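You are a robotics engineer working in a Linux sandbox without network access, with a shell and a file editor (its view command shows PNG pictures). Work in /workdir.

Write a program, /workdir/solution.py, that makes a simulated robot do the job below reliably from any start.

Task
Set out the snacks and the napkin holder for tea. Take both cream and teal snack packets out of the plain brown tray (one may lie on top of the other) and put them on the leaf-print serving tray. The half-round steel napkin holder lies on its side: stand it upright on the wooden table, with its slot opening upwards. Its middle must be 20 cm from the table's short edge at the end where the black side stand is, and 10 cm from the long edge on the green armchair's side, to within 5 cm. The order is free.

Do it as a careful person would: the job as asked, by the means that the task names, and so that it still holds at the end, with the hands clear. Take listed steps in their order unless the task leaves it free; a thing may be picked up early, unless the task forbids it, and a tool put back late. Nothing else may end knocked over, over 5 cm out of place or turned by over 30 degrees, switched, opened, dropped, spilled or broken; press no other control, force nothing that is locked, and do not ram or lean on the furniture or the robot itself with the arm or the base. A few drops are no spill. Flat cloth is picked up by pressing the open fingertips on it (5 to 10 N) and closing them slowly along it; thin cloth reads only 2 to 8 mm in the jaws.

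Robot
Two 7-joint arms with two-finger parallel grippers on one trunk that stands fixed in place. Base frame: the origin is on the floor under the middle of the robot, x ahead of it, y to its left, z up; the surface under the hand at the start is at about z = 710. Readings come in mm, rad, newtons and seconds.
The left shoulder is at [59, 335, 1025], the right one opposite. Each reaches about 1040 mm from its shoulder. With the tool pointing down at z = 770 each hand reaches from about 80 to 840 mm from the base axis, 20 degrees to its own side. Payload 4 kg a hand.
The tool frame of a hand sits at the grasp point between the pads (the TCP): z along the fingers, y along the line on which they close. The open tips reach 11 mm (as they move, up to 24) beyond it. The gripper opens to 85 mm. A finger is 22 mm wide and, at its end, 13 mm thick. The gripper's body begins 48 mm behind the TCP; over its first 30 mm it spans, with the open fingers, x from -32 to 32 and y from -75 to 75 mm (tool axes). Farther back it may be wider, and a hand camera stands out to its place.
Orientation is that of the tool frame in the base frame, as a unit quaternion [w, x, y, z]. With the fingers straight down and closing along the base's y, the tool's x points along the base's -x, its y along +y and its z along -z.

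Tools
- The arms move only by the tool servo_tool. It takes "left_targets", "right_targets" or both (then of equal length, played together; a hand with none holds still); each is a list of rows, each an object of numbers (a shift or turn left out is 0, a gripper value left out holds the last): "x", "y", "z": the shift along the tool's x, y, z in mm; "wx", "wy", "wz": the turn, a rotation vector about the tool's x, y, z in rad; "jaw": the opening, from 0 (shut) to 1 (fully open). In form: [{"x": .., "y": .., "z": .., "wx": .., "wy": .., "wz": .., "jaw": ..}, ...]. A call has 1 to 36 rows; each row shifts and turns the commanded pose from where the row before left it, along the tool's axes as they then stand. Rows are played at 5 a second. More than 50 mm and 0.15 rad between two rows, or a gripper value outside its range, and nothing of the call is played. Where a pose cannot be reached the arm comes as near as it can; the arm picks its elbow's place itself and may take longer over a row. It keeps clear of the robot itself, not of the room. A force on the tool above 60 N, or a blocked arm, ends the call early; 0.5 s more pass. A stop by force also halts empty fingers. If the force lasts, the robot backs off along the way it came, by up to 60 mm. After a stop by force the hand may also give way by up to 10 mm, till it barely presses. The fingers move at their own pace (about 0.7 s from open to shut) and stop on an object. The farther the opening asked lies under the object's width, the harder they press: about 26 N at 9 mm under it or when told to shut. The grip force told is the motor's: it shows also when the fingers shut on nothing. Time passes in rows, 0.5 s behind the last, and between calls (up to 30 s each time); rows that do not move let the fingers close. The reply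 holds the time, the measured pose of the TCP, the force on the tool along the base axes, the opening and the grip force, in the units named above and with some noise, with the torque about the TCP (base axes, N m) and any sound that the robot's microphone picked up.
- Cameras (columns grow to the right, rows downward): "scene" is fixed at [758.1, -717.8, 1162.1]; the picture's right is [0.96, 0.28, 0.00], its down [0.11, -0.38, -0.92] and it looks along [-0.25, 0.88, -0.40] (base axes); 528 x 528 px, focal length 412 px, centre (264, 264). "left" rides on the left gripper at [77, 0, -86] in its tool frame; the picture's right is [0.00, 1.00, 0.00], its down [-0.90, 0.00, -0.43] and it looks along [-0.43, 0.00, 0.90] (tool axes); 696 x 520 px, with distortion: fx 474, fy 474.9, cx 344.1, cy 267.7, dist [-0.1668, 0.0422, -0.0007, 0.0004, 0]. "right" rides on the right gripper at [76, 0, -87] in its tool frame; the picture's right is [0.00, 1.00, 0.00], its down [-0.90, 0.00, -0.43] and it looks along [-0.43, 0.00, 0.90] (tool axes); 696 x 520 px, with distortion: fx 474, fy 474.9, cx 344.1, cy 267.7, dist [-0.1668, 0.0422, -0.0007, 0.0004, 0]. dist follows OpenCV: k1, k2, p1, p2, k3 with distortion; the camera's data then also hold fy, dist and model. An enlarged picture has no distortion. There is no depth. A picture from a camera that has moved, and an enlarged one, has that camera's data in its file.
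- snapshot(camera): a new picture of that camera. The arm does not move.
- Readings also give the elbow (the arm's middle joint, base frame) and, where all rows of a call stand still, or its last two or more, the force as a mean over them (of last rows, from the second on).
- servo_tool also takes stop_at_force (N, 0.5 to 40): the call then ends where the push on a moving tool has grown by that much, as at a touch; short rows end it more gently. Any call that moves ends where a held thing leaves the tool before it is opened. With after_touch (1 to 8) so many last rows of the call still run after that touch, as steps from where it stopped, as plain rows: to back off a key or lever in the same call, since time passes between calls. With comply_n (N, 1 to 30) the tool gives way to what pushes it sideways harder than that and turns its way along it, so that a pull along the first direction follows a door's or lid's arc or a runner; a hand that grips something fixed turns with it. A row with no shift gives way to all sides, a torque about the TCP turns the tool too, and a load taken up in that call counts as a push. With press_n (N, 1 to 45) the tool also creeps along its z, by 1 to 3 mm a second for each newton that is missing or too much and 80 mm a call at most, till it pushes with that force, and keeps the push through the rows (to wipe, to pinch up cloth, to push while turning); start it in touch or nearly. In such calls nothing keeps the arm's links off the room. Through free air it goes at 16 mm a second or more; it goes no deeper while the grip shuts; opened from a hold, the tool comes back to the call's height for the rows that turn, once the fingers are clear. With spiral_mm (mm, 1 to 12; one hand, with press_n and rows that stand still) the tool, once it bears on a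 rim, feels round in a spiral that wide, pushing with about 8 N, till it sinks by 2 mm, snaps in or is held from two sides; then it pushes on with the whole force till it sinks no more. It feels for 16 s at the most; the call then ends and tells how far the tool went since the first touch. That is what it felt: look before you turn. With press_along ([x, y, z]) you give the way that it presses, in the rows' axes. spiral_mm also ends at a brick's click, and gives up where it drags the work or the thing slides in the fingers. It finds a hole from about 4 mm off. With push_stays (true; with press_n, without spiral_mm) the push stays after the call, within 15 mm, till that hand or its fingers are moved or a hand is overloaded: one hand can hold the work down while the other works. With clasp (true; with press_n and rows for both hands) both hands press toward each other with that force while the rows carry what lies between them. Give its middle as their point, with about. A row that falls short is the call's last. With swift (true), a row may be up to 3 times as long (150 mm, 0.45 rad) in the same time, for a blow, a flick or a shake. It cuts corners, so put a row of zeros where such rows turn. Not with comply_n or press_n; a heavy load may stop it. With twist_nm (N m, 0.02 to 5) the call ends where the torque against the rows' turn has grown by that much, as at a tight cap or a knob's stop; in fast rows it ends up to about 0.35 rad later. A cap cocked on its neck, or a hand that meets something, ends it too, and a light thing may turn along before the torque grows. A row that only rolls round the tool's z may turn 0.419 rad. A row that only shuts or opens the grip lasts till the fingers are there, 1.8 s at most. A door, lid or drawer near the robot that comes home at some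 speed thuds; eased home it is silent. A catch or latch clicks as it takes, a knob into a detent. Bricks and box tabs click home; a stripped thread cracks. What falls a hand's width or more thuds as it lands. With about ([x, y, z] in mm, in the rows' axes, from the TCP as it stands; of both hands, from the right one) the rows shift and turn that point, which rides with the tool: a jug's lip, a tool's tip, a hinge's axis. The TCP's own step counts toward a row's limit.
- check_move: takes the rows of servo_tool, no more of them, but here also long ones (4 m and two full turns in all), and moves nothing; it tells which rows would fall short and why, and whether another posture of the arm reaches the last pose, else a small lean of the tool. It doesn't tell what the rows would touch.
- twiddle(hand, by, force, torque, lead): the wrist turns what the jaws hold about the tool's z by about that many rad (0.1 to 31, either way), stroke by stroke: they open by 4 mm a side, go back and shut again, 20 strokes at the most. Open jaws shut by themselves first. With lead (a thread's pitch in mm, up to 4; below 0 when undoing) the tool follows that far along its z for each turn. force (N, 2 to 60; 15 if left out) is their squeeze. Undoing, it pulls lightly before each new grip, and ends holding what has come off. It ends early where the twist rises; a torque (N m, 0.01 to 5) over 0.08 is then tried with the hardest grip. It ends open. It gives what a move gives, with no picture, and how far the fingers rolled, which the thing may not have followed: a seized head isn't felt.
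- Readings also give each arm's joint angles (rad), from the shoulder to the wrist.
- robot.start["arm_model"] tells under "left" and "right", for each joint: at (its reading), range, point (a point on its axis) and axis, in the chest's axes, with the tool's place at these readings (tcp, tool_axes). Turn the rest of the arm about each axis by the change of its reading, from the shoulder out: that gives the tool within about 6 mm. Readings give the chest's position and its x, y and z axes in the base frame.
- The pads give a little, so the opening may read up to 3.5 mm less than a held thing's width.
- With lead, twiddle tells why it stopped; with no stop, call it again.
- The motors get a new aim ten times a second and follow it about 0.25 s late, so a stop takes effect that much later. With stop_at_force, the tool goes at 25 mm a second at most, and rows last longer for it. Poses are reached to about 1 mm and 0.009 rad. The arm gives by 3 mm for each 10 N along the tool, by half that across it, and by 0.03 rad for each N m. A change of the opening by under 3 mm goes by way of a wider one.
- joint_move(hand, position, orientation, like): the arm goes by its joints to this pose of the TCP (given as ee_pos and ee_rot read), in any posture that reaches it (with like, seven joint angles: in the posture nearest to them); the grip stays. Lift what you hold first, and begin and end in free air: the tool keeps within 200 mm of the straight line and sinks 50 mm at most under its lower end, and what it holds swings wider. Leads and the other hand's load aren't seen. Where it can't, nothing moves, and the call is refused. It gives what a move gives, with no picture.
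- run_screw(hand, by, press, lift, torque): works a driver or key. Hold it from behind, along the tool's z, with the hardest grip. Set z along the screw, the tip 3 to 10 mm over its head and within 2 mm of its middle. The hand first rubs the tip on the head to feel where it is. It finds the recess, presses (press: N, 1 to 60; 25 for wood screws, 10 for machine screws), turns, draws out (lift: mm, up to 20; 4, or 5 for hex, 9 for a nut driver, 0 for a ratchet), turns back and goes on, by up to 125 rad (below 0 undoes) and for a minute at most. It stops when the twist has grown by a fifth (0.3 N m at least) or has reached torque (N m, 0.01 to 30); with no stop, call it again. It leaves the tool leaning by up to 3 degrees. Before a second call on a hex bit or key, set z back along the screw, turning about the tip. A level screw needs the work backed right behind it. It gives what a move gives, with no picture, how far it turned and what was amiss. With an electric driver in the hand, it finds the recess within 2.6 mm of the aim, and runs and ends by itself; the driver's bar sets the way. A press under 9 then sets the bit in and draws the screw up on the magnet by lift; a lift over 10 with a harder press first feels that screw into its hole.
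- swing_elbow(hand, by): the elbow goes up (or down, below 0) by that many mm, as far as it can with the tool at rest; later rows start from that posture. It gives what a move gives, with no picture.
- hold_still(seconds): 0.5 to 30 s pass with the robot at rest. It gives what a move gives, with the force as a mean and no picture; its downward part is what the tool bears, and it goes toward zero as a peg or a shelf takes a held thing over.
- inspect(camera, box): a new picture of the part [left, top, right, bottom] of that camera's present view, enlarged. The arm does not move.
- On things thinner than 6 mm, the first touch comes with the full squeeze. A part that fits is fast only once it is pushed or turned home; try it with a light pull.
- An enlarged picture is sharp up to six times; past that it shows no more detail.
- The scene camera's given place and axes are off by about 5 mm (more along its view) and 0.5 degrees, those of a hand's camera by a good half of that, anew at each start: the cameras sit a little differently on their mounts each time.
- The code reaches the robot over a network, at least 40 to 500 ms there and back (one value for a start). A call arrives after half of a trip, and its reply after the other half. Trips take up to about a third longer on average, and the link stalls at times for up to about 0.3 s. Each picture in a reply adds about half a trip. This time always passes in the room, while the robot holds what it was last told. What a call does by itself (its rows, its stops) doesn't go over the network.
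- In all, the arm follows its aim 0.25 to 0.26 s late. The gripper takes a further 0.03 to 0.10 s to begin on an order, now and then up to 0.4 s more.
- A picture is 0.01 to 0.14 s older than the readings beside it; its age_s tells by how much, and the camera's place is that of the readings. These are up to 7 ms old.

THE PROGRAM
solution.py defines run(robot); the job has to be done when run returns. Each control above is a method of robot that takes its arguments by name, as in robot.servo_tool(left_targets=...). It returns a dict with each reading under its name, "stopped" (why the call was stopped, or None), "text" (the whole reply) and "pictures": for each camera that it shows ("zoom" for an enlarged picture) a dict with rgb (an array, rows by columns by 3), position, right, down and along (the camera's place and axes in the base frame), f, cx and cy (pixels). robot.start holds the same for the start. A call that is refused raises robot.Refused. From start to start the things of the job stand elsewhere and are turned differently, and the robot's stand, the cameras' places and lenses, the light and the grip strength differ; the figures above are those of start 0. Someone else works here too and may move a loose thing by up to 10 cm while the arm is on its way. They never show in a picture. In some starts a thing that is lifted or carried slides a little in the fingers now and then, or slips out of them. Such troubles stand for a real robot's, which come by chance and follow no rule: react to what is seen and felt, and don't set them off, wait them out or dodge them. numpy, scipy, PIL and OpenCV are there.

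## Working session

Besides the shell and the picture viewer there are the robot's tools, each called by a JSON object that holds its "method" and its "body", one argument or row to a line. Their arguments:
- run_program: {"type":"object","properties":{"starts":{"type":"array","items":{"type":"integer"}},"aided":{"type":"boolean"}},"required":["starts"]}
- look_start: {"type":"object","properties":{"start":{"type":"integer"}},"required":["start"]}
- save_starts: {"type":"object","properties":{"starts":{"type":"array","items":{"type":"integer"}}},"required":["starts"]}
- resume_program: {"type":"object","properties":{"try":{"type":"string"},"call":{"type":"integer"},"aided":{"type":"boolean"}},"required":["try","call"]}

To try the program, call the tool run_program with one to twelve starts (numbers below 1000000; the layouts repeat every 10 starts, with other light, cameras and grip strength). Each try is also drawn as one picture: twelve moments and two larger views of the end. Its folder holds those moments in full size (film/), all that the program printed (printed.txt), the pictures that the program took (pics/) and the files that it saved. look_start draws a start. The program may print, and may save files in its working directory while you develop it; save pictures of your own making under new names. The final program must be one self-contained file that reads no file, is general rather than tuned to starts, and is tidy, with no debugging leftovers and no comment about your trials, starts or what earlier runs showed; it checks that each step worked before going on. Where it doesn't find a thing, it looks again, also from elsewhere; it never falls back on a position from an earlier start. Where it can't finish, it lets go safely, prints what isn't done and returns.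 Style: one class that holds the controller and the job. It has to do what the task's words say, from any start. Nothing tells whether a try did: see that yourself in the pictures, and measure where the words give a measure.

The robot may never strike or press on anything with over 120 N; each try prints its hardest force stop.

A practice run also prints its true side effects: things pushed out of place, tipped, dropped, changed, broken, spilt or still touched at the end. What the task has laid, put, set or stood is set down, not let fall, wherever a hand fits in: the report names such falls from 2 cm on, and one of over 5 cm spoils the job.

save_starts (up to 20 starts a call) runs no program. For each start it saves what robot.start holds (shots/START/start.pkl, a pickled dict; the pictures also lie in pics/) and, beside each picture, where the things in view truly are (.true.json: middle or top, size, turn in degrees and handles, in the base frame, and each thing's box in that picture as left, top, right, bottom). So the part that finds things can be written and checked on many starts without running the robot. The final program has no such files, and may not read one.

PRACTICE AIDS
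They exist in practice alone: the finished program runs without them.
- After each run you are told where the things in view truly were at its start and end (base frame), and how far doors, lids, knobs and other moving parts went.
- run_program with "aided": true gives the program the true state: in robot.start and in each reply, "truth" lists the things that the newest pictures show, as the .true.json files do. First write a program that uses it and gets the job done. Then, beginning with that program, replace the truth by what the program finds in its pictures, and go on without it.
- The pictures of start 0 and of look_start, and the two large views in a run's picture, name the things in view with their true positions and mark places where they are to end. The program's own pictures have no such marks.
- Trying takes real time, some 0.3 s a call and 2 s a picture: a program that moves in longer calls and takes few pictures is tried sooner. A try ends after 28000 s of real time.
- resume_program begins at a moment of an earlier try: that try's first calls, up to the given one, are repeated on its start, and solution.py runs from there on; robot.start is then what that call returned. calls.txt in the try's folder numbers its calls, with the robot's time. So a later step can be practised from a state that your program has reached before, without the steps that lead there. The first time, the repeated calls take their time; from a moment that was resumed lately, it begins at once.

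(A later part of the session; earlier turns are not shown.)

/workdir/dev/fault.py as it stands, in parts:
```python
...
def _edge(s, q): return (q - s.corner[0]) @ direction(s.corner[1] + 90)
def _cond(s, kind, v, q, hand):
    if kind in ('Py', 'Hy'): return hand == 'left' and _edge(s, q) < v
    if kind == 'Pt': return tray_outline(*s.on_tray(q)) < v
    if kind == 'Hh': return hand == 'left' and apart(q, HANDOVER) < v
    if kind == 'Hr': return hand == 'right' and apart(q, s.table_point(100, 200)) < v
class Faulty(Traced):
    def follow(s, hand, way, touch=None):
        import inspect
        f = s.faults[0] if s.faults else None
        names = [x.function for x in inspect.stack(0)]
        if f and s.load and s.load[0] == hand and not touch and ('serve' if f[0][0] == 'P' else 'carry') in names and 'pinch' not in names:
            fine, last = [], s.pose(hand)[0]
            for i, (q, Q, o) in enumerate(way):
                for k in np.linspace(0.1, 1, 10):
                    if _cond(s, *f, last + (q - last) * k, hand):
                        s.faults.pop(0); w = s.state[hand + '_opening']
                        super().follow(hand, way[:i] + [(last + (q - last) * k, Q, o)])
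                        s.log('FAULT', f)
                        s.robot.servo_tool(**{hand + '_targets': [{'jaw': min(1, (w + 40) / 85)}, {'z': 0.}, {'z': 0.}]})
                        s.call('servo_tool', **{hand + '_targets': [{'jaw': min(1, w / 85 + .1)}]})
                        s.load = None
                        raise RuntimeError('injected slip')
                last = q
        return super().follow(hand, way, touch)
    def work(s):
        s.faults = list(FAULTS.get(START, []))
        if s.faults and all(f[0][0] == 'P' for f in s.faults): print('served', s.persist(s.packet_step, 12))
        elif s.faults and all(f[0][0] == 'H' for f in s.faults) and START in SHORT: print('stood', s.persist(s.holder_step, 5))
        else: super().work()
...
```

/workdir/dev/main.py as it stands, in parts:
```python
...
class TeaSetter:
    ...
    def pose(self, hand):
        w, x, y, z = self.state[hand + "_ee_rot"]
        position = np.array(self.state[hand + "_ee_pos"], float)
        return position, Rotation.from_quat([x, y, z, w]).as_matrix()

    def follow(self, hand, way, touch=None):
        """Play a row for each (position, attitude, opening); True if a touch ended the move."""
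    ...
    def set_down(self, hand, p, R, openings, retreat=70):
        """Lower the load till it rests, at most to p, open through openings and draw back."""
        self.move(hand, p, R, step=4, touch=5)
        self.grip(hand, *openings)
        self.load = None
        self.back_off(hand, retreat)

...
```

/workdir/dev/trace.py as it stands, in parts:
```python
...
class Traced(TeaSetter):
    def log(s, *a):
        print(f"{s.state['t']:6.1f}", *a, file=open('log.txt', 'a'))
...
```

```bash
cd /workdir; f(){ sed -e 's/ el \[[^]]*\]//' -e "s/('snac[^)]*),* *//g" -e "s/('leaf[^)]*)//" runs/019_start$1/log.txt; }; for s in 153 163 157 173; do echo == $s; f $s | grep -E -B3 "left the tool|LET GO" | grep -vE "truth|^--|LET GO" | cut -c1-140 | head -16; done; for s in 152 158; do echo == $s;  f $s | grep -E -B4 -A7 "FAILED" | grep -E "truth|fit|find" | cut -c1-140; done; echo; grep -h " fit " runs/019*/log.txt | grep -v "fit \[[0-9]*\]" | cut -c11-90
```

```text
== 153
 150.1 l move<take_lying [617. 301. 762.] F [0.0, 0.2, -0.8] M0.01 o 85.4 g 0.1 
 152.4 l move<take_lying [617. 301. 730.] F [-0.3, 0.3, 0.0] M0.02 o 85.4 g 0.0 
 154.0 l grip<take_lying [617. 301. 730.] F [-0.2, 0.6, -0.5] M0.10 o 75.7 g 27.9 
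 156.3 l move<carry [618. 301. 796.] F [-1.1, -0.2, 0.0] M0.03 o 60.0 g 0.1 6 (left hand): the held thing left the tool; the comman
 183.2 l move<take_lying [612. 306. 762.] F [0.4, -0.8, 1.0] M0.02 o 85.3 g 0.1 
 185.6 l move<take_lying [612. 306. 730.] F [-0.2, 0.4, -0.6] M0.06 o 85.3 g 0.1 
 187.3 l grip<take_lying [611. 306. 731.] F [-0.2, 0.0, -0.1] M0.13 o 75.7 g 27.5 
 189.5 l move<carry [613. 306. 795.] F [-0.1, -0.2, 0.4] M0.01 o 60.6 g 0.1 6 (left hand): the held thing left the tool; the comman
 217.2 l move<take_lying [610. 312. 762.] F [0.1, -1.1, 0.1] M0.05 o 85.2 g 0.0 
 219.5 l move<take_lying [610. 313. 731.] F [0.2, 0.4, 0.1] M0.04 o 85.2 g 0.1 
 220.9 l grip<take_lying [610. 312. 732.] F [-0.6, -0.7, 1.0] M0.15 o 75.6 g 26.7 
 223.0 l move<carry [609. 312. 796.] F [0.3, -0.2, 0.6] M0.02 o 59.4 g 0.1 6 (left hand): the held thing left the tool; the comman
 260.5 l move<carry [605.  92. 794.] F [-0.7, 1.1, -1.0] M0.05 o 75.6 g 27.9 
 260.5 FAULT ('Hy', 45)
 262.7 l move<carry<pass_over [605.  92. 794.] F [-0.5, -0.5, 0.2] M0.05 o 85.2 g 0.0 
== 163
 172.9 l grip<take_lying [618. 301. 730.] F [0.3, 0.3, 0.2] M0.10 o 76.0 g 38.8 
 174.9 l move<carry [619. 301. 794.] F [0.0, 0.2, -0.2] M0.03 o 76.0 g 38.8 
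 177.5 l move<carry [618. 220. 795.] F [-0.2, 0.8, -1.2] M0.02 o 76.0 g 38.1 
 180.4 l move<carry [619. -26. 794.] F [0.0, -0.2, 0.0] M0.03 o 59.8 g 0.0 8 (left hand): the held thing left the tool; the comman
 223.7 l move<carry [656. -71. 803.] F [0.4, -0.2, -1.4] M0.04 o 75.7 g 39.6 
 223.7 FAULT ('Hh', 60)
 226.3 l move<carry<pass_over [656. -71. 803.] F [-0.4, 0.3, -0.3] M0.02 o 85.2 g 0.0 
== 157
 171.5 l grip<take_lying [623. 305. 732.] F [-0.9, 1.4, 3.6] M0.11 o 75.5 g 23.4 
 173.5 l move<carry [622. 304. 794.] F [0.2, -0.5, -0.1] M0.02 o 75.5 g 23.5 
 176.1 l move<carry [621. 224. 794.] F [-0.2, 0.1, -1.2] M0.04 o 75.5 g 23.4 
 179.2 l move<carry [621. -18. 795.] F [0.0, 0.5, 0.4] M0.02 o 60.5 g 0.0 8 (left hand): the held thing left the tool; the comman
 212.7 l move<take_lying [608.  18. 753.] F [0.3, -0.1, -0.7] M0.03 o 85.2 g 0.1 
 214.4 l grip<take_lying [608.  18. 753.] F [0.6, -0.4, 0.4] M0.03 o 75.8 g 23.1 
 216.1 l move<carry [609.  14. 798.] F [0.1, 0.8, -0.3] M0.02 o 63.1 g 1.8 
 236.8 l move<take_lying [601.  -0. 780.] F [-0.1, -0.4, 0.4] M0.03 o 85.0 g 0.0 
 239.3 l move<take_lying [608.  11. 752.] F [0.4, -0.1, 1.0] M0.05 o 85.0 g 0.0 
 241.1 l grip<take_lying [608.  11. 752.] F [-0.6, -0.2, 0.6] M0.02 o 75.8 g 23.6 
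 243.7 l move<carry [606.  11. 796.] F [-0.1, 0.6, -0.2] M0.03 o 60.1 g 0.0 4 (left hand): the held thing left the tool; the comman
 276.5 l move<carry [ 687. -114.  804.] F [-0.4, -0.6, -0.4] M0.04 o 74.1 g 20.8 
 276.5 FAULT ('Hh', 8)
 279.0 l move<carry<pass_over [ 687. -114.  805.] F [-0.5, -0.6, -0.2] M0.04 o 85.3 g 0.2 
== 173
 154.8 l move<take_lying [620. 304. 730.] F [1.3, 0.0, -0.5] M0.03 o 85.0 g 0.0 
 156.2 l grip<take_lying [620. 304. 730.] F [0.2, -0.1, 0.3] M0.14 o 75.7 g 23.0 
 158.1 l move<carry [621. 304. 795.] F [-0.4, 0.2, 0.5] M0.02 o 60.3 g 0.1 
 196.9 l move<carry [617. -17. 798.] F [-0.9, 0.2, -1.3] M0.04 o 75.4 g 24.5 
 196.9 FAULT ('Hy', -65)
 199.5 l move<carry<pass_over [617. -17. 798.] F [-0.4, 0.4, 0.1] M0.03 o 85.3 g 0.1 
== 152
 168.9    truth [('napk', 624, 318, 725, 33.0), ]
 168.9    fit [21] FAILED 0.35
 181.0 l travel<look<find_holder<holder_step [ 587.  255. 1089.] F [-0.1, -0.5, -0.7] M0.02 o 85.1 g 0.1 
 181.0    truth [('napk', 624, 318, 725, 33.0), ]
 181.0    find 22 lying [1.24, 1.33] [([630.0, 318.0, 735.0], 213.0)]
== 158
 155.3    truth [('napk', 571, 354, 725, 39.0), ]
 155.3    fit [18, 19] 1.07 [571.8, 352.6, 724.8] [-141.0, 0.7, 0.8] from [575.0, 355.0, 735.0] -142
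 158.6    truth [('napk', 586, 258, 725, 41.0), ]
 158.6    fit [20] FAILED 0.29
 170.3 l travel<look<find_holder<holder_step [ 588.  255. 1089.] F [-0.4, -0.1, -0.6] M0.04 o 85.2 g 0.0 
 170.3    truth [('napk', 586, 258, 725, 41.0), ]
 170.3    find 21 lying [1.27, 1.3] [([589.0, 260.0, 735.0], 220.0)]

fit [18, 19] 1.11 [621.0, 300.2, 730.3] [-141.2, 1.1, 2.7] from [621.0, 307.0, 7
fit [22, 23] 1.09 [614.9, 207.3, 729.7] [-90.9, 1.6, 1.7] from [612.0, 214.0, 73
fit [18, 19] 1.06 [573.6, 305.7, 726.1] [-140.8, 0.4, 2.7] from [568.0, 303.0, 7
fit [22, 23] 0.97 [566.4, 162.3, 744.0] [-91.4, -14.9, 4.2] from [563.0, 158.0, 
fit [18, 19] 1.09 [569.1, 351.7, 722.7] [-140.9, 1.3, 2.3] from [577.0, 353.0, 7
fit [23, 24] 1.10 [621.3, 316.2, 722.1] [-146.6, 1.1, 3.0] from [630.0, 318.0, 7
fit [27, 28] 0.99 [619.5, 175.2, 747.3] [-91.8, -19.0, 1.7] from [624.0, 180.0, 
fit [18, 19] 1.09 [614.5, 302.2, 725.0] [-140.5, 2.2, 0.7] from [626.0, 301.0, 7
fit [22, 23] 1.08 [609.1, 307.5, 725.0] [-140.7, 2.7, 0.3] from [621.0, 307.0, 7
fit [26, 27] 1.09 [606.7, 313.2, 725.2] [-140.2, 2.0, -0.1] from [619.0, 312.0, 
fit [30, 31] 1.08 [602.7, 316.3, 724.6] [-141.3, 2.1, 1.5] from [615.0, 315.0, 7
fit [34, 35] 1.02 [598.4, 126.6, 748.4] [-99.7, -18.7, 2.8] from [607.0, 128.0, 
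fit [18, 19] 1.12 [622.2, 306.0, 724.9] [-140.7, 1.1, 2.7] from [618.0, 303.0, 7
fit [22, 23] 1.10 [616.0, 43.8, 747.6] [-85.5, 21.1, 8.5] from [616.0, 41.0, 735
fit [18, 19] 1.06 [569.8, 303.5, 725.4] [-140.7, 1.0, 1.5] from [574.0, 301.0, 7
fit [22, 23] 1.13 [562.3, 14.8, 743.1] [-88.8, 16.9, 8.7] from [564.0, 14.0, 735
fit [18, 19] 1.08 [619.1, 305.8, 728.4] [-140.7, 1.8, -0.8] from [620.0, 301.0, 
fit [22, 23] 1.10 [607.3, 19.3, 746.3] [-86.9, 18.7, 8.7] from [608.0, 19.0, 735
fit [26, 27] 1.09 [603.1, 14.5, 745.3] [-82.8, 19.2, 9.3] from [602.0, 11.0, 735
fit [30, 31] 1.10 [596.0, 16.8, 745.7] [-80.5, 18.7, 9.5] from [595.0, 14.0, 735
fit [34, 35] 1.16 [690.8, -135.9, 725.5] [8.4, 0.6, 0.7] from [688.0, -136.0, 73
fit [38, 39] 1.19 [691.1, -141.0, 726.2] [-17.1, -0.4, -0.4] from [689.0, -134.0
fit [18, 19] 1.07 [571.8, 352.6, 724.8] [-141.0, 0.7, 0.8] from [575.0, 355.0, 7
fit [22, 23] 1.10 [586.5, 256.5, 724.7] [-139.0, 0.8, 0.6] from [589.0, 260.0, 7
fit [18, 19] 1.11 [571.1, 352.7, 722.5] [-141.3, 1.2, 1.7] from [574.0, 354.0, 7
fit [18, 19] 1.10 [619.4, 299.3, 726.2] [-141.0, 0.6, 2.4] from [626.0, 306.0, 7
fit [22, 23] 1.10 [621.5, 14.5, 749.9] [-89.5, 11.7, 7.1] from [623.0, 29.0, 735
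fit [26, 27] 1.08 [652.3, -82.6, 739.3] [-42.1, -1.5, 1.7] from [657.0, -85.0, 7
fit [18, 19] 0.98 [618.8, 302.7, 725.9] [-140.8, 1.9, 0.2] from [624.0, 303.0, 7
fit [22, 23] 0.98 [613.8, 308.3, 726.3] [-143.3, 1.8, 0.2] from [619.0, 309.0, 7
fit [26, 27] 1.07 [604.3, 3.5, 732.0] [-93.9, -5.7, -0.9] from [605.0, 6.0, 735.
```

```bash
cd /workdir/dev; python - <<'E'
s=open('fault.py').read()
def rep(a,b):
    global s
    assert s.count(a)==1,a
    s=s.replace(a,b)
rep("""                        super().follow(hand, way[:i] + [(last + (q - last) * k, Q, o)])
""","""                        if f[0] == 'Pm':
                            s.log('FAULT', f)
                            try: super().follow(hand, way[:i] + [(a, b, 45) for a, b, _ in way[i:i + 3]])
                            except RuntimeError: pass
                            s.load = None
                            raise RuntimeError('injected slip')
                        super().follow(hand, way[:i] + [(last + (q - last) * k, Q, o)])
""")
rep("    if kind == 'Pt'","    if kind == 'Pm': return hand == 'left' and _edge(s, q) < v and _edge(s, s.pose(hand)[0]) > 112\n    if kind == 'Pt'")
rep("""                            raise RuntimeError('injected slip')
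                        super""","""                            s.faults.insert(0, ('Pw', 0)); raise RuntimeError('injected slip')
                        super""")
rep("    def work(s):","""    def set_down(s, *a, **k):
        super().set_down(*a, **k)
        if s.faults and s.faults[0][0] == 'Pw': s.faults.pop(0)
    def work(s):""")
open('fault.py','w').write(s)
E
cat > f1.py <<'E'
FAULTS = {180 + i: [('Pm', 100 - 9 * i), ('Pm', 95 - 9 * ((i + 5) % 12))] for i in range(12)}
E
cat main.py trace.py fault.py f1.py > ../solution.py; python -c "import ast;ast.parse(open('../solution.py').read())"
```

```text
(no output)
```

{"method": "run_program", "body": {
  "starts": [180,181,182,183,184,185,186,187,188,189,190,191],
  "aided": true
}}

```text
start 180: the program ran to its end; ended at 204 s after 86 calls; force stops 0; side effects: none; picture: runs/020_start180/film.png
truly, at the start (base frame, mm): snack packet middle [661.0, 178.0, 742.0], turned 89.0 degrees; serving tray top [436.0, -147.0, 713.0], turned -179.0 degrees; snack packet middle [661.0, 177.0, 723.0], turned 90.0 degrees; napkin holder middle [621.0, 304.0, 725.0], turned 39.0 degrees; leaf-print serving tray middle [436.0, -147.0, 718.0], turned -179.0 degrees; brown tray middle [722.0, 231.0, 731.0], turned -90.0 degrees; tea cup middle [776.0, 233.0, 743.0], turned 10.0 degrees; tea cup middle [824.0, 205.0, 743.0], turned 80.0 degrees; tea cup middle [820.0, 278.0, 743.0], turned -92.0 degrees; tea cup middle [865.0, 251.0, 743.0], turned 87.0 degrees
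truly, at the end (base frame, mm): snack packet middle [518.0, -165.0, 732.0]; serving tray top [436.0, -147.0, 713.0], turned -179.0 degrees; snack packet middle [453.0, -105.0, 724.0]; napkin holder middle [621.0, 304.0, 725.0], turned 39.0 degrees; leaf-print serving tray middle [436.0, -147.0, 718.0], turned -179.0 degrees; brown tray middle [722.0, 231.0, 731.0], turned -90.0 degrees; tea cup middle [776.0, 233.0, 743.0], turned 10.0 degrees; tea cup middle [820.0, 278.0, 743.0], turned -92.0 degrees; tea cup middle [824.0, 205.0, 743.0], turned 80.0 degrees; tea cup middle [865.0, 251.0, 743.0], turned 87.0 degrees
Trying again: injected slip
served True

start 181: the program ran to its end; ended at 220 s after 98 calls; force stops 0; side effects: none; picture: runs/020_start181/film.png
truly, at the start (base frame, mm): snack packet middle [611.0, 178.0, 742.0], turned 89.0 degrees; serving tray top [326.0, -312.0, 713.0], turned -80.0 degrees; snack packet middle [611.0, 177.0, 723.0], turned 90.0 degrees; napkin holder middle [571.0, 304.0, 725.0], turned 39.0 degrees; leaf-print serving tray middle [326.0, -312.0, 718.0], turned -80.0 degrees; brown tray middle [672.0, 230.0, 731.0], turned -90.0 degrees; tea cup middle [726.0, 232.0, 743.0], turned 10.0 degrees; tea cup middle [774.0, 205.0, 743.0], turned 80.0 degrees; tea cup middle [770.0, 277.0, 743.0], turned -92.0 degrees; tea cup middle [816.0, 251.0, 743.0], turned 87.0 degrees; placemat middle [657.0, -525.0, 710.0]
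truly, at the end (base frame, mm): snack packet middle [324.0, -365.0, 727.0]; serving tray top [326.0, -312.0, 713.0], turned -80.0 degrees; snack packet middle [303.0, -233.0, 729.0]; napkin holder middle [571.0, 304.0, 725.0], turned 39.0 degrees; leaf-print serving tray middle [326.0, -312.0, 718.0], turned -80.0 degrees; tea cup middle [726.0, 232.0, 743.0], turned 10.0 degrees; brown tray middle [672.0, 230.0, 731.0], turned -90.0 degrees; tea cup middle [770.0, 277.0, 743.0], turned -92.0 degrees; tea cup middle [774.0, 205.0, 743.0], turned 80.0 degrees; tea cup middle [816.0, 251.0, 743.0], turned 87.0 degrees
Trying again: injected slip
Trying again: injected slip
served True

start 182: the program ran to its end; ended at 257 s after 117 calls; force stops 0; side effects: none; picture: runs/020_start182/film.png
truly, at the start (base frame, mm): snack packet middle [611.0, 228.0, 742.0], turned 89.0 degrees; serving tray top [380.0, -209.0, 713.0], turned 82.0 degrees; snack packet middle [611.0, 227.0, 723.0], turned 90.0 degrees; napkin holder middle [571.0, 354.0, 725.0], turned 39.0 degrees; leaf-print serving tray middle [380.0, -209.0, 718.0], turned 82.0 degrees; brown tray middle [672.0, 280.0, 731.0], turned -90.0 degrees; tea cup middle [726.0, 282.0, 743.0], turned 10.0 degrees; tea cup middle [774.0, 255.0, 743.0], turned 80.0 degrees; tea cup middle [770.0, 327.0, 743.0], turned -92.0 degrees
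truly, at the end (base frame, mm): snack packet middle [365.0, -258.0, 728.0]; serving tray top [380.0, -212.0, 713.0], turned 81.0 degrees; snack packet middle [416.0, -127.0, 723.0]; napkin holder middle [572.0, 354.0, 725.0], turned 39.0 degrees; tea cup middle [726.0, 282.0, 743.0], turned 10.0 degrees; leaf-print serving tray middle [380.0, -212.0, 718.0], turned 81.0 degrees; brown tray middle [672.0, 280.0, 731.0], turned -90.0 degrees; tea cup middle [774.0, 255.0, 743.0], turned 80.0 degrees; tea cup middle [770.0, 327.0, 743.0], turned -92.0 degrees; tea cup middle [816.0, 301.0, 743.0], turned 87.0 degrees
Trying again: injected slip
served True

start 183: the program ran to its end; ended at 478 s after 226 calls; force stops 0; side effects: snack packet tipped; picture: runs/020_start183/film.png
truly, at the start (base frame, mm): snack packet middle [661.0, 178.0, 742.0], turned 89.0 degrees; serving tray top [544.0, -134.0, 713.0], turned -177.0 degrees; snack packet middle [661.0, 177.0, 723.0], turned 90.0 degrees; napkin holder middle [621.0, 304.0, 725.0], turned 39.0 degrees; leaf-print serving tray middle [544.0, -134.0, 718.0], turned -177.0 degrees; brown tray middle [722.0, 230.0, 731.0], turned -90.0 degrees; tea cup middle [776.0, 232.0, 743.0], turned 10.0 degrees; tea cup middle [824.0, 205.0, 743.0], turned 80.0 degrees; tea cup middle [820.0, 277.0, 743.0], turned -92.0 degrees
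truly, at the end (base frame, mm): snack packet middle [562.0, -133.0, 739.0]; serving tray top [544.0, -134.0, 713.0], turned -177.0 degrees; snack packet middle [607.0, -126.0, 724.0]; napkin holder middle [621.0, 304.0, 725.0], turned 39.0 degrees; tea cup middle [776.0, 232.0, 743.0], turned 10.0 degrees; tea cup middle [824.0, 205.0, 743.0], turned 80.0 degrees; brown tray middle [722.0, 230.0, 731.0], turned -90.0 degrees; tea cup middle [820.0, 277.0, 743.0], turned -92.0 degrees; tea cup middle [865.0, 251.0, 743.0], turned 87.0 degrees
Trying again: injected slip
Trying again: no snack packet is to be seen
Trying again: no snack packet is to be seen
Trying again: no snack packet is to be seen
Trying again: no snack packet is to be seen
Trying again: no snack packet is to be seen
Trying again: no snack packet is to be seen
Trying again: no snack packet is to be seen
Trying again: no snack packet is to be seen
Trying again: no snack packet is to be seen
served False

start 184: the program ran to its end; ended at 251 s after 99 calls; force stops 0; side effects: none; picture: runs/020_start184/film.png
truly, at the start (base frame, mm): snack packet middle [661.0, 178.0, 742.0], turned 89.0 degrees; serving tray top [399.0, -288.0, 713.0], turned -75.0 degrees; snack packet middle [661.0, 177.0, 723.0], turned 90.0 degrees; napkin holder middle [621.0, 304.0, 725.0], turned 39.0 degrees; leaf-print serving tray middle [399.0, -288.0, 718.0], turned -75.0 degrees; brown tray middle [722.0, 230.0, 731.0], turned -90.0 degrees; tea cup middle [776.0, 232.0, 743.0], turned 10.0 degrees; tea cup middle [820.0, 277.0, 743.0], turned -92.0 degrees; tea cup middle [824.0, 205.0, 743.0], turned 80.0 degrees
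truly, at the end (base frame, mm): snack packet middle [448.0, -349.0, 731.0]; serving tray top [399.0, -288.0, 713.0], turned -75.0 degrees; snack packet middle [394.0, -246.0, 726.0]; napkin holder middle [621.0, 304.0, 725.0], turned 39.0 degrees; leaf-print serving tray middle [399.0, -288.0, 718.0], turned -75.0 degrees; brown tray middle [722.0, 230.0, 731.0], turned -90.0 degrees; tea cup middle [776.0, 232.0, 743.0], turned 10.0 degrees; tea cup middle [820.0, 277.0, 743.0], turned -92.0 degrees; tea cup middle [824.0, 205.0, 743.0], turned 80.0 degrees; tea cup middle [866.0, 251.0, 743.0], turned 87.0 degrees
Trying again: injected slip
Trying again: injected slip
served True

start 185: the program ran to its end; ended at 210 s after 94 calls; force stops 0; side effects: none; picture: runs/020_start185/film.png
truly, at the start (base frame, mm): snack packet middle [611.0, 178.0, 742.0], turned 89.0 degrees; serving tray top [315.0, -451.0, 713.0], turned -90.0 degrees; snack packet middle [611.0, 177.0, 723.0], turned 90.0 degrees; napkin holder middle [571.0, 304.0, 725.0], turned 39.0 degrees; brown tray middle [672.0, 230.0, 731.0], turned -90.0 degrees; tea cup middle [726.0, 232.0, 743.0], turned 10.0 degrees; tea cup middle [774.0, 205.0, 743.0], turned 80.0 degrees; tea cup middle [770.0, 277.0, 743.0], turned -92.0 degrees; leaf-print serving tray middle [315.0, -451.0, 718.0], turned -90.0 degrees; tea cup middle [816.0, 251.0, 743.0], turned 87.0 degrees; placemat middle [657.0, -525.0, 710.0]
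truly, at the end (base frame, mm): snack packet middle [327.0, -531.0, 731.0]; serving tray top [314.0, -451.0, 713.0], turned -90.0 degrees; snack packet middle [308.0, -398.0, 724.0]; napkin holder middle [572.0, 304.0, 725.0], turned 39.0 degrees; leaf-print serving tray middle [314.0, -451.0, 718.0], turned -90.0 degrees; tea cup middle [726.0, 232.0, 743.0], turned 10.0 degrees; brown tray middle [672.0, 230.0, 731.0], turned -90.0 degrees; tea cup middle [770.0, 277.0, 743.0], turned -92.0 degrees; tea cup middle [774.0, 205.0, 743.0], turned 80.0 degrees; tea cup middle [816.0, 251.0, 743.0], turned 87.0 degrees
Trying again: injected slip
Trying again: stopped in row 9 (right hand): the held thing left the tool
served True

start 186: the program ran to its end; ended at 599 s after 302 calls; force stops 0; side effects: snack packet tipped; picture: runs/020_start186/film.png
truly, at the start (base frame, mm): snack packet middle [661.0, 228.0, 742.0], turned 89.0 degrees; serving tray top [366.0, -337.0, 713.0], turned -96.0 degrees; snack packet middle [661.0, 227.0, 723.0], turned 90.0 degrees; napkin holder middle [621.0, 354.0, 725.0], turned 39.0 degrees; brown tray middle [722.0, 280.0, 731.0], turned -90.0 degrees; tea cup middle [776.0, 282.0, 743.0], turned 10.0 degrees; leaf-print serving tray middle [366.0, -337.0, 718.0], turned -96.0 degrees; tea cup middle [824.0, 255.0, 743.0], turned 80.0 degrees; tea cup middle [820.0, 327.0, 743.0], turned -92.0 degrees
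truly, at the end (base frame, mm): snack packet middle [631.0, 38.0, 732.0]; serving tray top [370.0, -336.0, 713.0], turned -96.0 degrees; snack packet middle [363.0, -371.0, 725.0]; napkin holder middle [621.0, 351.0, 725.0], turned 39.0 degrees; tea cup middle [776.0, 280.0, 743.0], turned 10.0 degrees; tea cup middle [824.0, 252.0, 743.0], turned 80.0 degrees; brown tray middle [722.0, 277.0, 731.0], turned -90.0 degrees; tea cup middle [820.0, 325.0, 743.0], turned -92.0 degrees; tea cup middle [865.0, 298.0, 743.0], turned 87.0 degrees; leaf-print serving tray middle [370.0, -336.0, 718.0], turned -96.0 degrees
Trying again: injected slip
Trying again: the pinch does not hold just one snack packet firmly
Trying again: injected slip
Trying again: no snack packet is to be seen
Trying again: the pinch does not hold just one snack packet firmly
Trying again: no snack packet is to be seen
Trying again: no snack packet is to be seen
served False

start 187: the program ran to its end; ended at 233 s after 100 calls; force stops 0; side effects: none; picture: runs/020_start187/film.png
truly, at the start (base frame, mm): snack packet middle [661.0, 178.0, 742.0], turned 89.0 degrees; serving tray top [437.0, -159.0, 713.0], turned 89.0 degrees; snack packet middle [661.0, 177.0, 723.0], turned 90.0 degrees; napkin holder middle [621.0, 304.0, 725.0], turned 39.0 degrees; brown tray middle [722.0, 230.0, 731.0], turned -90.0 degrees; tea cup middle [776.0, 232.0, 743.0], turned 10.0 degrees; leaf-print serving tray middle [437.0, -159.0, 718.0], turned 89.0 degrees; tea cup middle [824.0, 205.0, 743.0], turned 80.0 degrees; tea cup middle [820.0, 277.0, 743.0], turned -92.0 degrees; tea cup middle [866.0, 251.0, 743.0], turned 87.0 degrees
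truly, at the end (base frame, mm): snack packet middle [457.0, -217.0, 724.0]; serving tray top [437.0, -159.0, 713.0], turned 89.0 degrees; snack packet middle [422.0, -87.0, 723.0]; napkin holder middle [621.0, 303.0, 725.0], turned 39.0 degrees; leaf-print serving tray middle [437.0, -159.0, 718.0], turned 89.0 degrees; brown tray middle [722.0, 230.0, 731.0], turned -90.0 degrees; tea cup middle [776.0, 232.0, 743.0], turned 10.0 degrees; tea cup middle [820.0, 277.0, 743.0], turned -92.0 degrees; tea cup middle [824.0, 205.0, 743.0], turned 80.0 degrees; tea cup middle [865.0, 251.0, 743.0], turned 87.0 degrees
Trying again: injected slip
Trying again: injected slip
served True

start 188: the program ran to its end; ended at 287 s after 117 calls; force stops 0; side effects: none; picture: runs/020_start188/film.png
truly, at the start (base frame, mm): snack packet middle [611.0, 228.0, 742.0], turned 89.0 degrees; serving tray top [390.0, -161.0, 713.0], turned 88.0 degrees; snack packet middle [611.0, 227.0, 723.0], turned 90.0 degrees; napkin holder middle [571.0, 354.0, 725.0], turned 39.0 degrees; leaf-print serving tray middle [390.0, -161.0, 718.0], turned 88.0 degrees; brown tray middle [672.0, 280.0, 731.0], turned -90.0 degrees; tea cup middle [726.0, 282.0, 743.0], turned 10.0 degrees; tea cup middle [770.0, 327.0, 743.0], turned -92.0 degrees; tea cup middle [774.0, 255.0, 743.0], turned 80.0 degrees
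truly, at the end (base frame, mm): snack packet middle [410.0, -230.0, 726.0]; serving tray top [390.0, -161.0, 713.0], turned 88.0 degrees; snack packet middle [375.0, -99.0, 724.0]; napkin holder middle [572.0, 354.0, 725.0], turned 39.0 degrees; leaf-print serving tray middle [390.0, -161.0, 718.0], turned 88.0 degrees; tea cup middle [726.0, 282.0, 743.0], turned 10.0 degrees; brown tray middle [672.0, 280.0, 731.0], turned -90.0 degrees; tea cup middle [774.0, 255.0, 743.0], turned 80.0 degrees; tea cup middle [770.0, 327.0, 743.0], turned -92.0 degrees; tea cup middle [816.0, 301.0, 743.0], turned 87.0 degrees
Trying again: injected slip
Trying again: injected slip
Trying again: stopped in row 4 (left hand): the held thing left the tool
served True

start 189: the program ran to its end; ended at 239 s after 98 calls; force stops 0; side effects: none; picture: runs/020_start189/film.png
truly, at the start (base frame, mm): snack packet middle [611.0, 228.0, 742.0], turned 89.0 degrees; serving tray top [342.0, -347.0, 713.0], turned -78.0 degrees; snack packet middle [611.0, 227.0, 723.0], turned 90.0 degrees; napkin holder middle [571.0, 354.0, 725.0], turned 39.0 degrees; brown tray middle [672.0, 280.0, 731.0], turned -90.0 degrees; tea cup middle [726.0, 282.0, 743.0], turned 10.0 degrees; tea cup middle [774.0, 255.0, 743.0], turned 80.0 degrees; leaf-print serving tray middle [342.0, -347.0, 718.0], turned -78.0 degrees; tea cup middle [770.0, 327.0, 743.0], turned -92.0 degrees; tea cup middle [816.0, 301.0, 743.0], turned 87.0 degrees
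truly, at the end (base frame, mm): snack packet middle [348.0, -415.0, 726.0]; serving tray top [342.0, -347.0, 713.0], turned -78.0 degrees; snack packet middle [315.0, -308.0, 724.0]; napkin holder middle [572.0, 354.0, 725.0], turned 39.0 degrees; leaf-print serving tray middle [342.0, -347.0, 718.0], turned -78.0 degrees; tea cup middle [726.0, 282.0, 743.0], turned 10.0 degrees; brown tray middle [672.0, 280.0, 731.0], turned -90.0 degrees; tea cup middle [774.0, 255.0, 743.0], turned 80.0 degrees; tea cup middle [770.0, 328.0, 743.0], turned -92.0 degrees; tea cup middle [816.0, 301.0, 743.0], turned 87.0 degrees
Trying again: injected slip
Trying again: injected slip
served True

start 190: the program ran to its end; ended at 256 s after 100 calls; force stops 0; side effects: snack packet was let fall 3 cm into its place; picture: runs/020_start190/film.png
truly, at the start (base frame, mm): snack packet middle [661.0, 178.0, 742.0], turned 89.0 degrees; serving tray top [436.0, -147.0, 713.0], turned -179.0 degrees; snack packet middle [661.0, 177.0, 723.0], turned 90.0 degrees; napkin holder middle [621.0, 304.0, 725.0], turned 39.0 degrees; leaf-print serving tray middle [436.0, -147.0, 718.0], turned -179.0 degrees; brown tray middle [722.0, 230.0, 731.0], turned -90.0 degrees; tea cup middle [776.0, 232.0, 743.0], turned 10.0 degrees; tea cup middle [820.0, 277.0, 743.0], turned -92.0 degrees; tea cup middle [824.0, 205.0, 743.0], turned 80.0 degrees
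truly, at the end (base frame, mm): snack packet middle [348.0, -129.0, 727.0]; serving tray top [436.0, -147.0, 713.0], turned -179.0 degrees; snack packet middle [484.0, -150.0, 725.0]; napkin holder middle [622.0, 304.0, 725.0], turned 39.0 degrees; leaf-print serving tray middle [436.0, -147.0, 718.0], turned -179.0 degrees; brown tray middle [722.0, 230.0, 731.0], turned -90.0 degrees; tea cup middle [776.0, 232.0, 743.0], turned 10.0 degrees; tea cup middle [820.0, 278.0, 743.0], turned -92.0 degrees; tea cup middle [824.0, 205.0, 743.0], turned 80.0 degrees; tea cup middle [866.0, 251.0, 743.0], turned 87.0 degrees
Trying again: injected slip
Trying again: injected slip
served True

start 191: the program ran to its end; ended at 358 s after 129 calls; force stops 0; side effects: snack packet tipped; snack packet was let fall 3 cm into its place; picture: runs/020_start191/film.png
truly, at the start (base frame, mm): snack packet middle [611.0, 178.0, 742.0], turned 89.0 degrees; serving tray top [326.0, -312.0, 713.0], turned -80.0 degrees; snack packet middle [611.0, 177.0, 723.0], turned 90.0 degrees; napkin holder middle [571.0, 304.0, 725.0], turned 39.0 degrees; leaf-print serving tray middle [326.0, -312.0, 718.0], turned -80.0 degrees; brown tray middle [672.0, 230.0, 731.0], turned -90.0 degrees; placemat middle [657.0, -525.0, 710.0]; tea cup middle [726.0, 232.0, 743.0], turned 10.0 degrees; tea cup middle [774.0, 205.0, 743.0], turned 80.0 degrees; tea cup middle [770.0, 277.0, 743.0], turned -92.0 degrees; tea cup middle [816.0, 251.0, 743.0], turned 87.0 degrees
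truly, at the end (base frame, mm): snack packet middle [335.0, -361.0, 725.0]; serving tray top [326.0, -312.0, 713.0], turned -80.0 degrees; snack packet middle [601.0, 65.0, 751.0]; napkin holder middle [571.0, 304.0, 725.0], turned 39.0 degrees; brown tray middle [672.0, 230.0, 731.0], turned -90.0 degrees; tea cup middle [726.0, 232.0, 743.0], turned 10.0 degrees; tea cup middle [774.0, 205.0, 743.0], turned 80.0 degrees; tea cup middle [770.0, 278.0, 743.0], turned -92.0 degrees; tea cup middle [816.0, 251.0, 743.0], turned 87.0 degrees; placemat middle [657.0, -525.0, 710.0]
Trying again: injected slip
Trying again: injected slip
Trying again: the snack packet is no longer where it was seen
Trying again: the snack packet is no longer where it was seen
Trying again: the snack packet is no longer where it was seen
Trying again: the snack packet is no longer where it was seen
Trying again: the snack packet is no longer where it was seen
Trying again: the snack packet is no longer where it was seen
Trying again: the snack packet is no longer where it was seen
Trying again: the snack packet is no longer where it was seen
Trying again: the snack packet is no longer where it was seen
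served False
```

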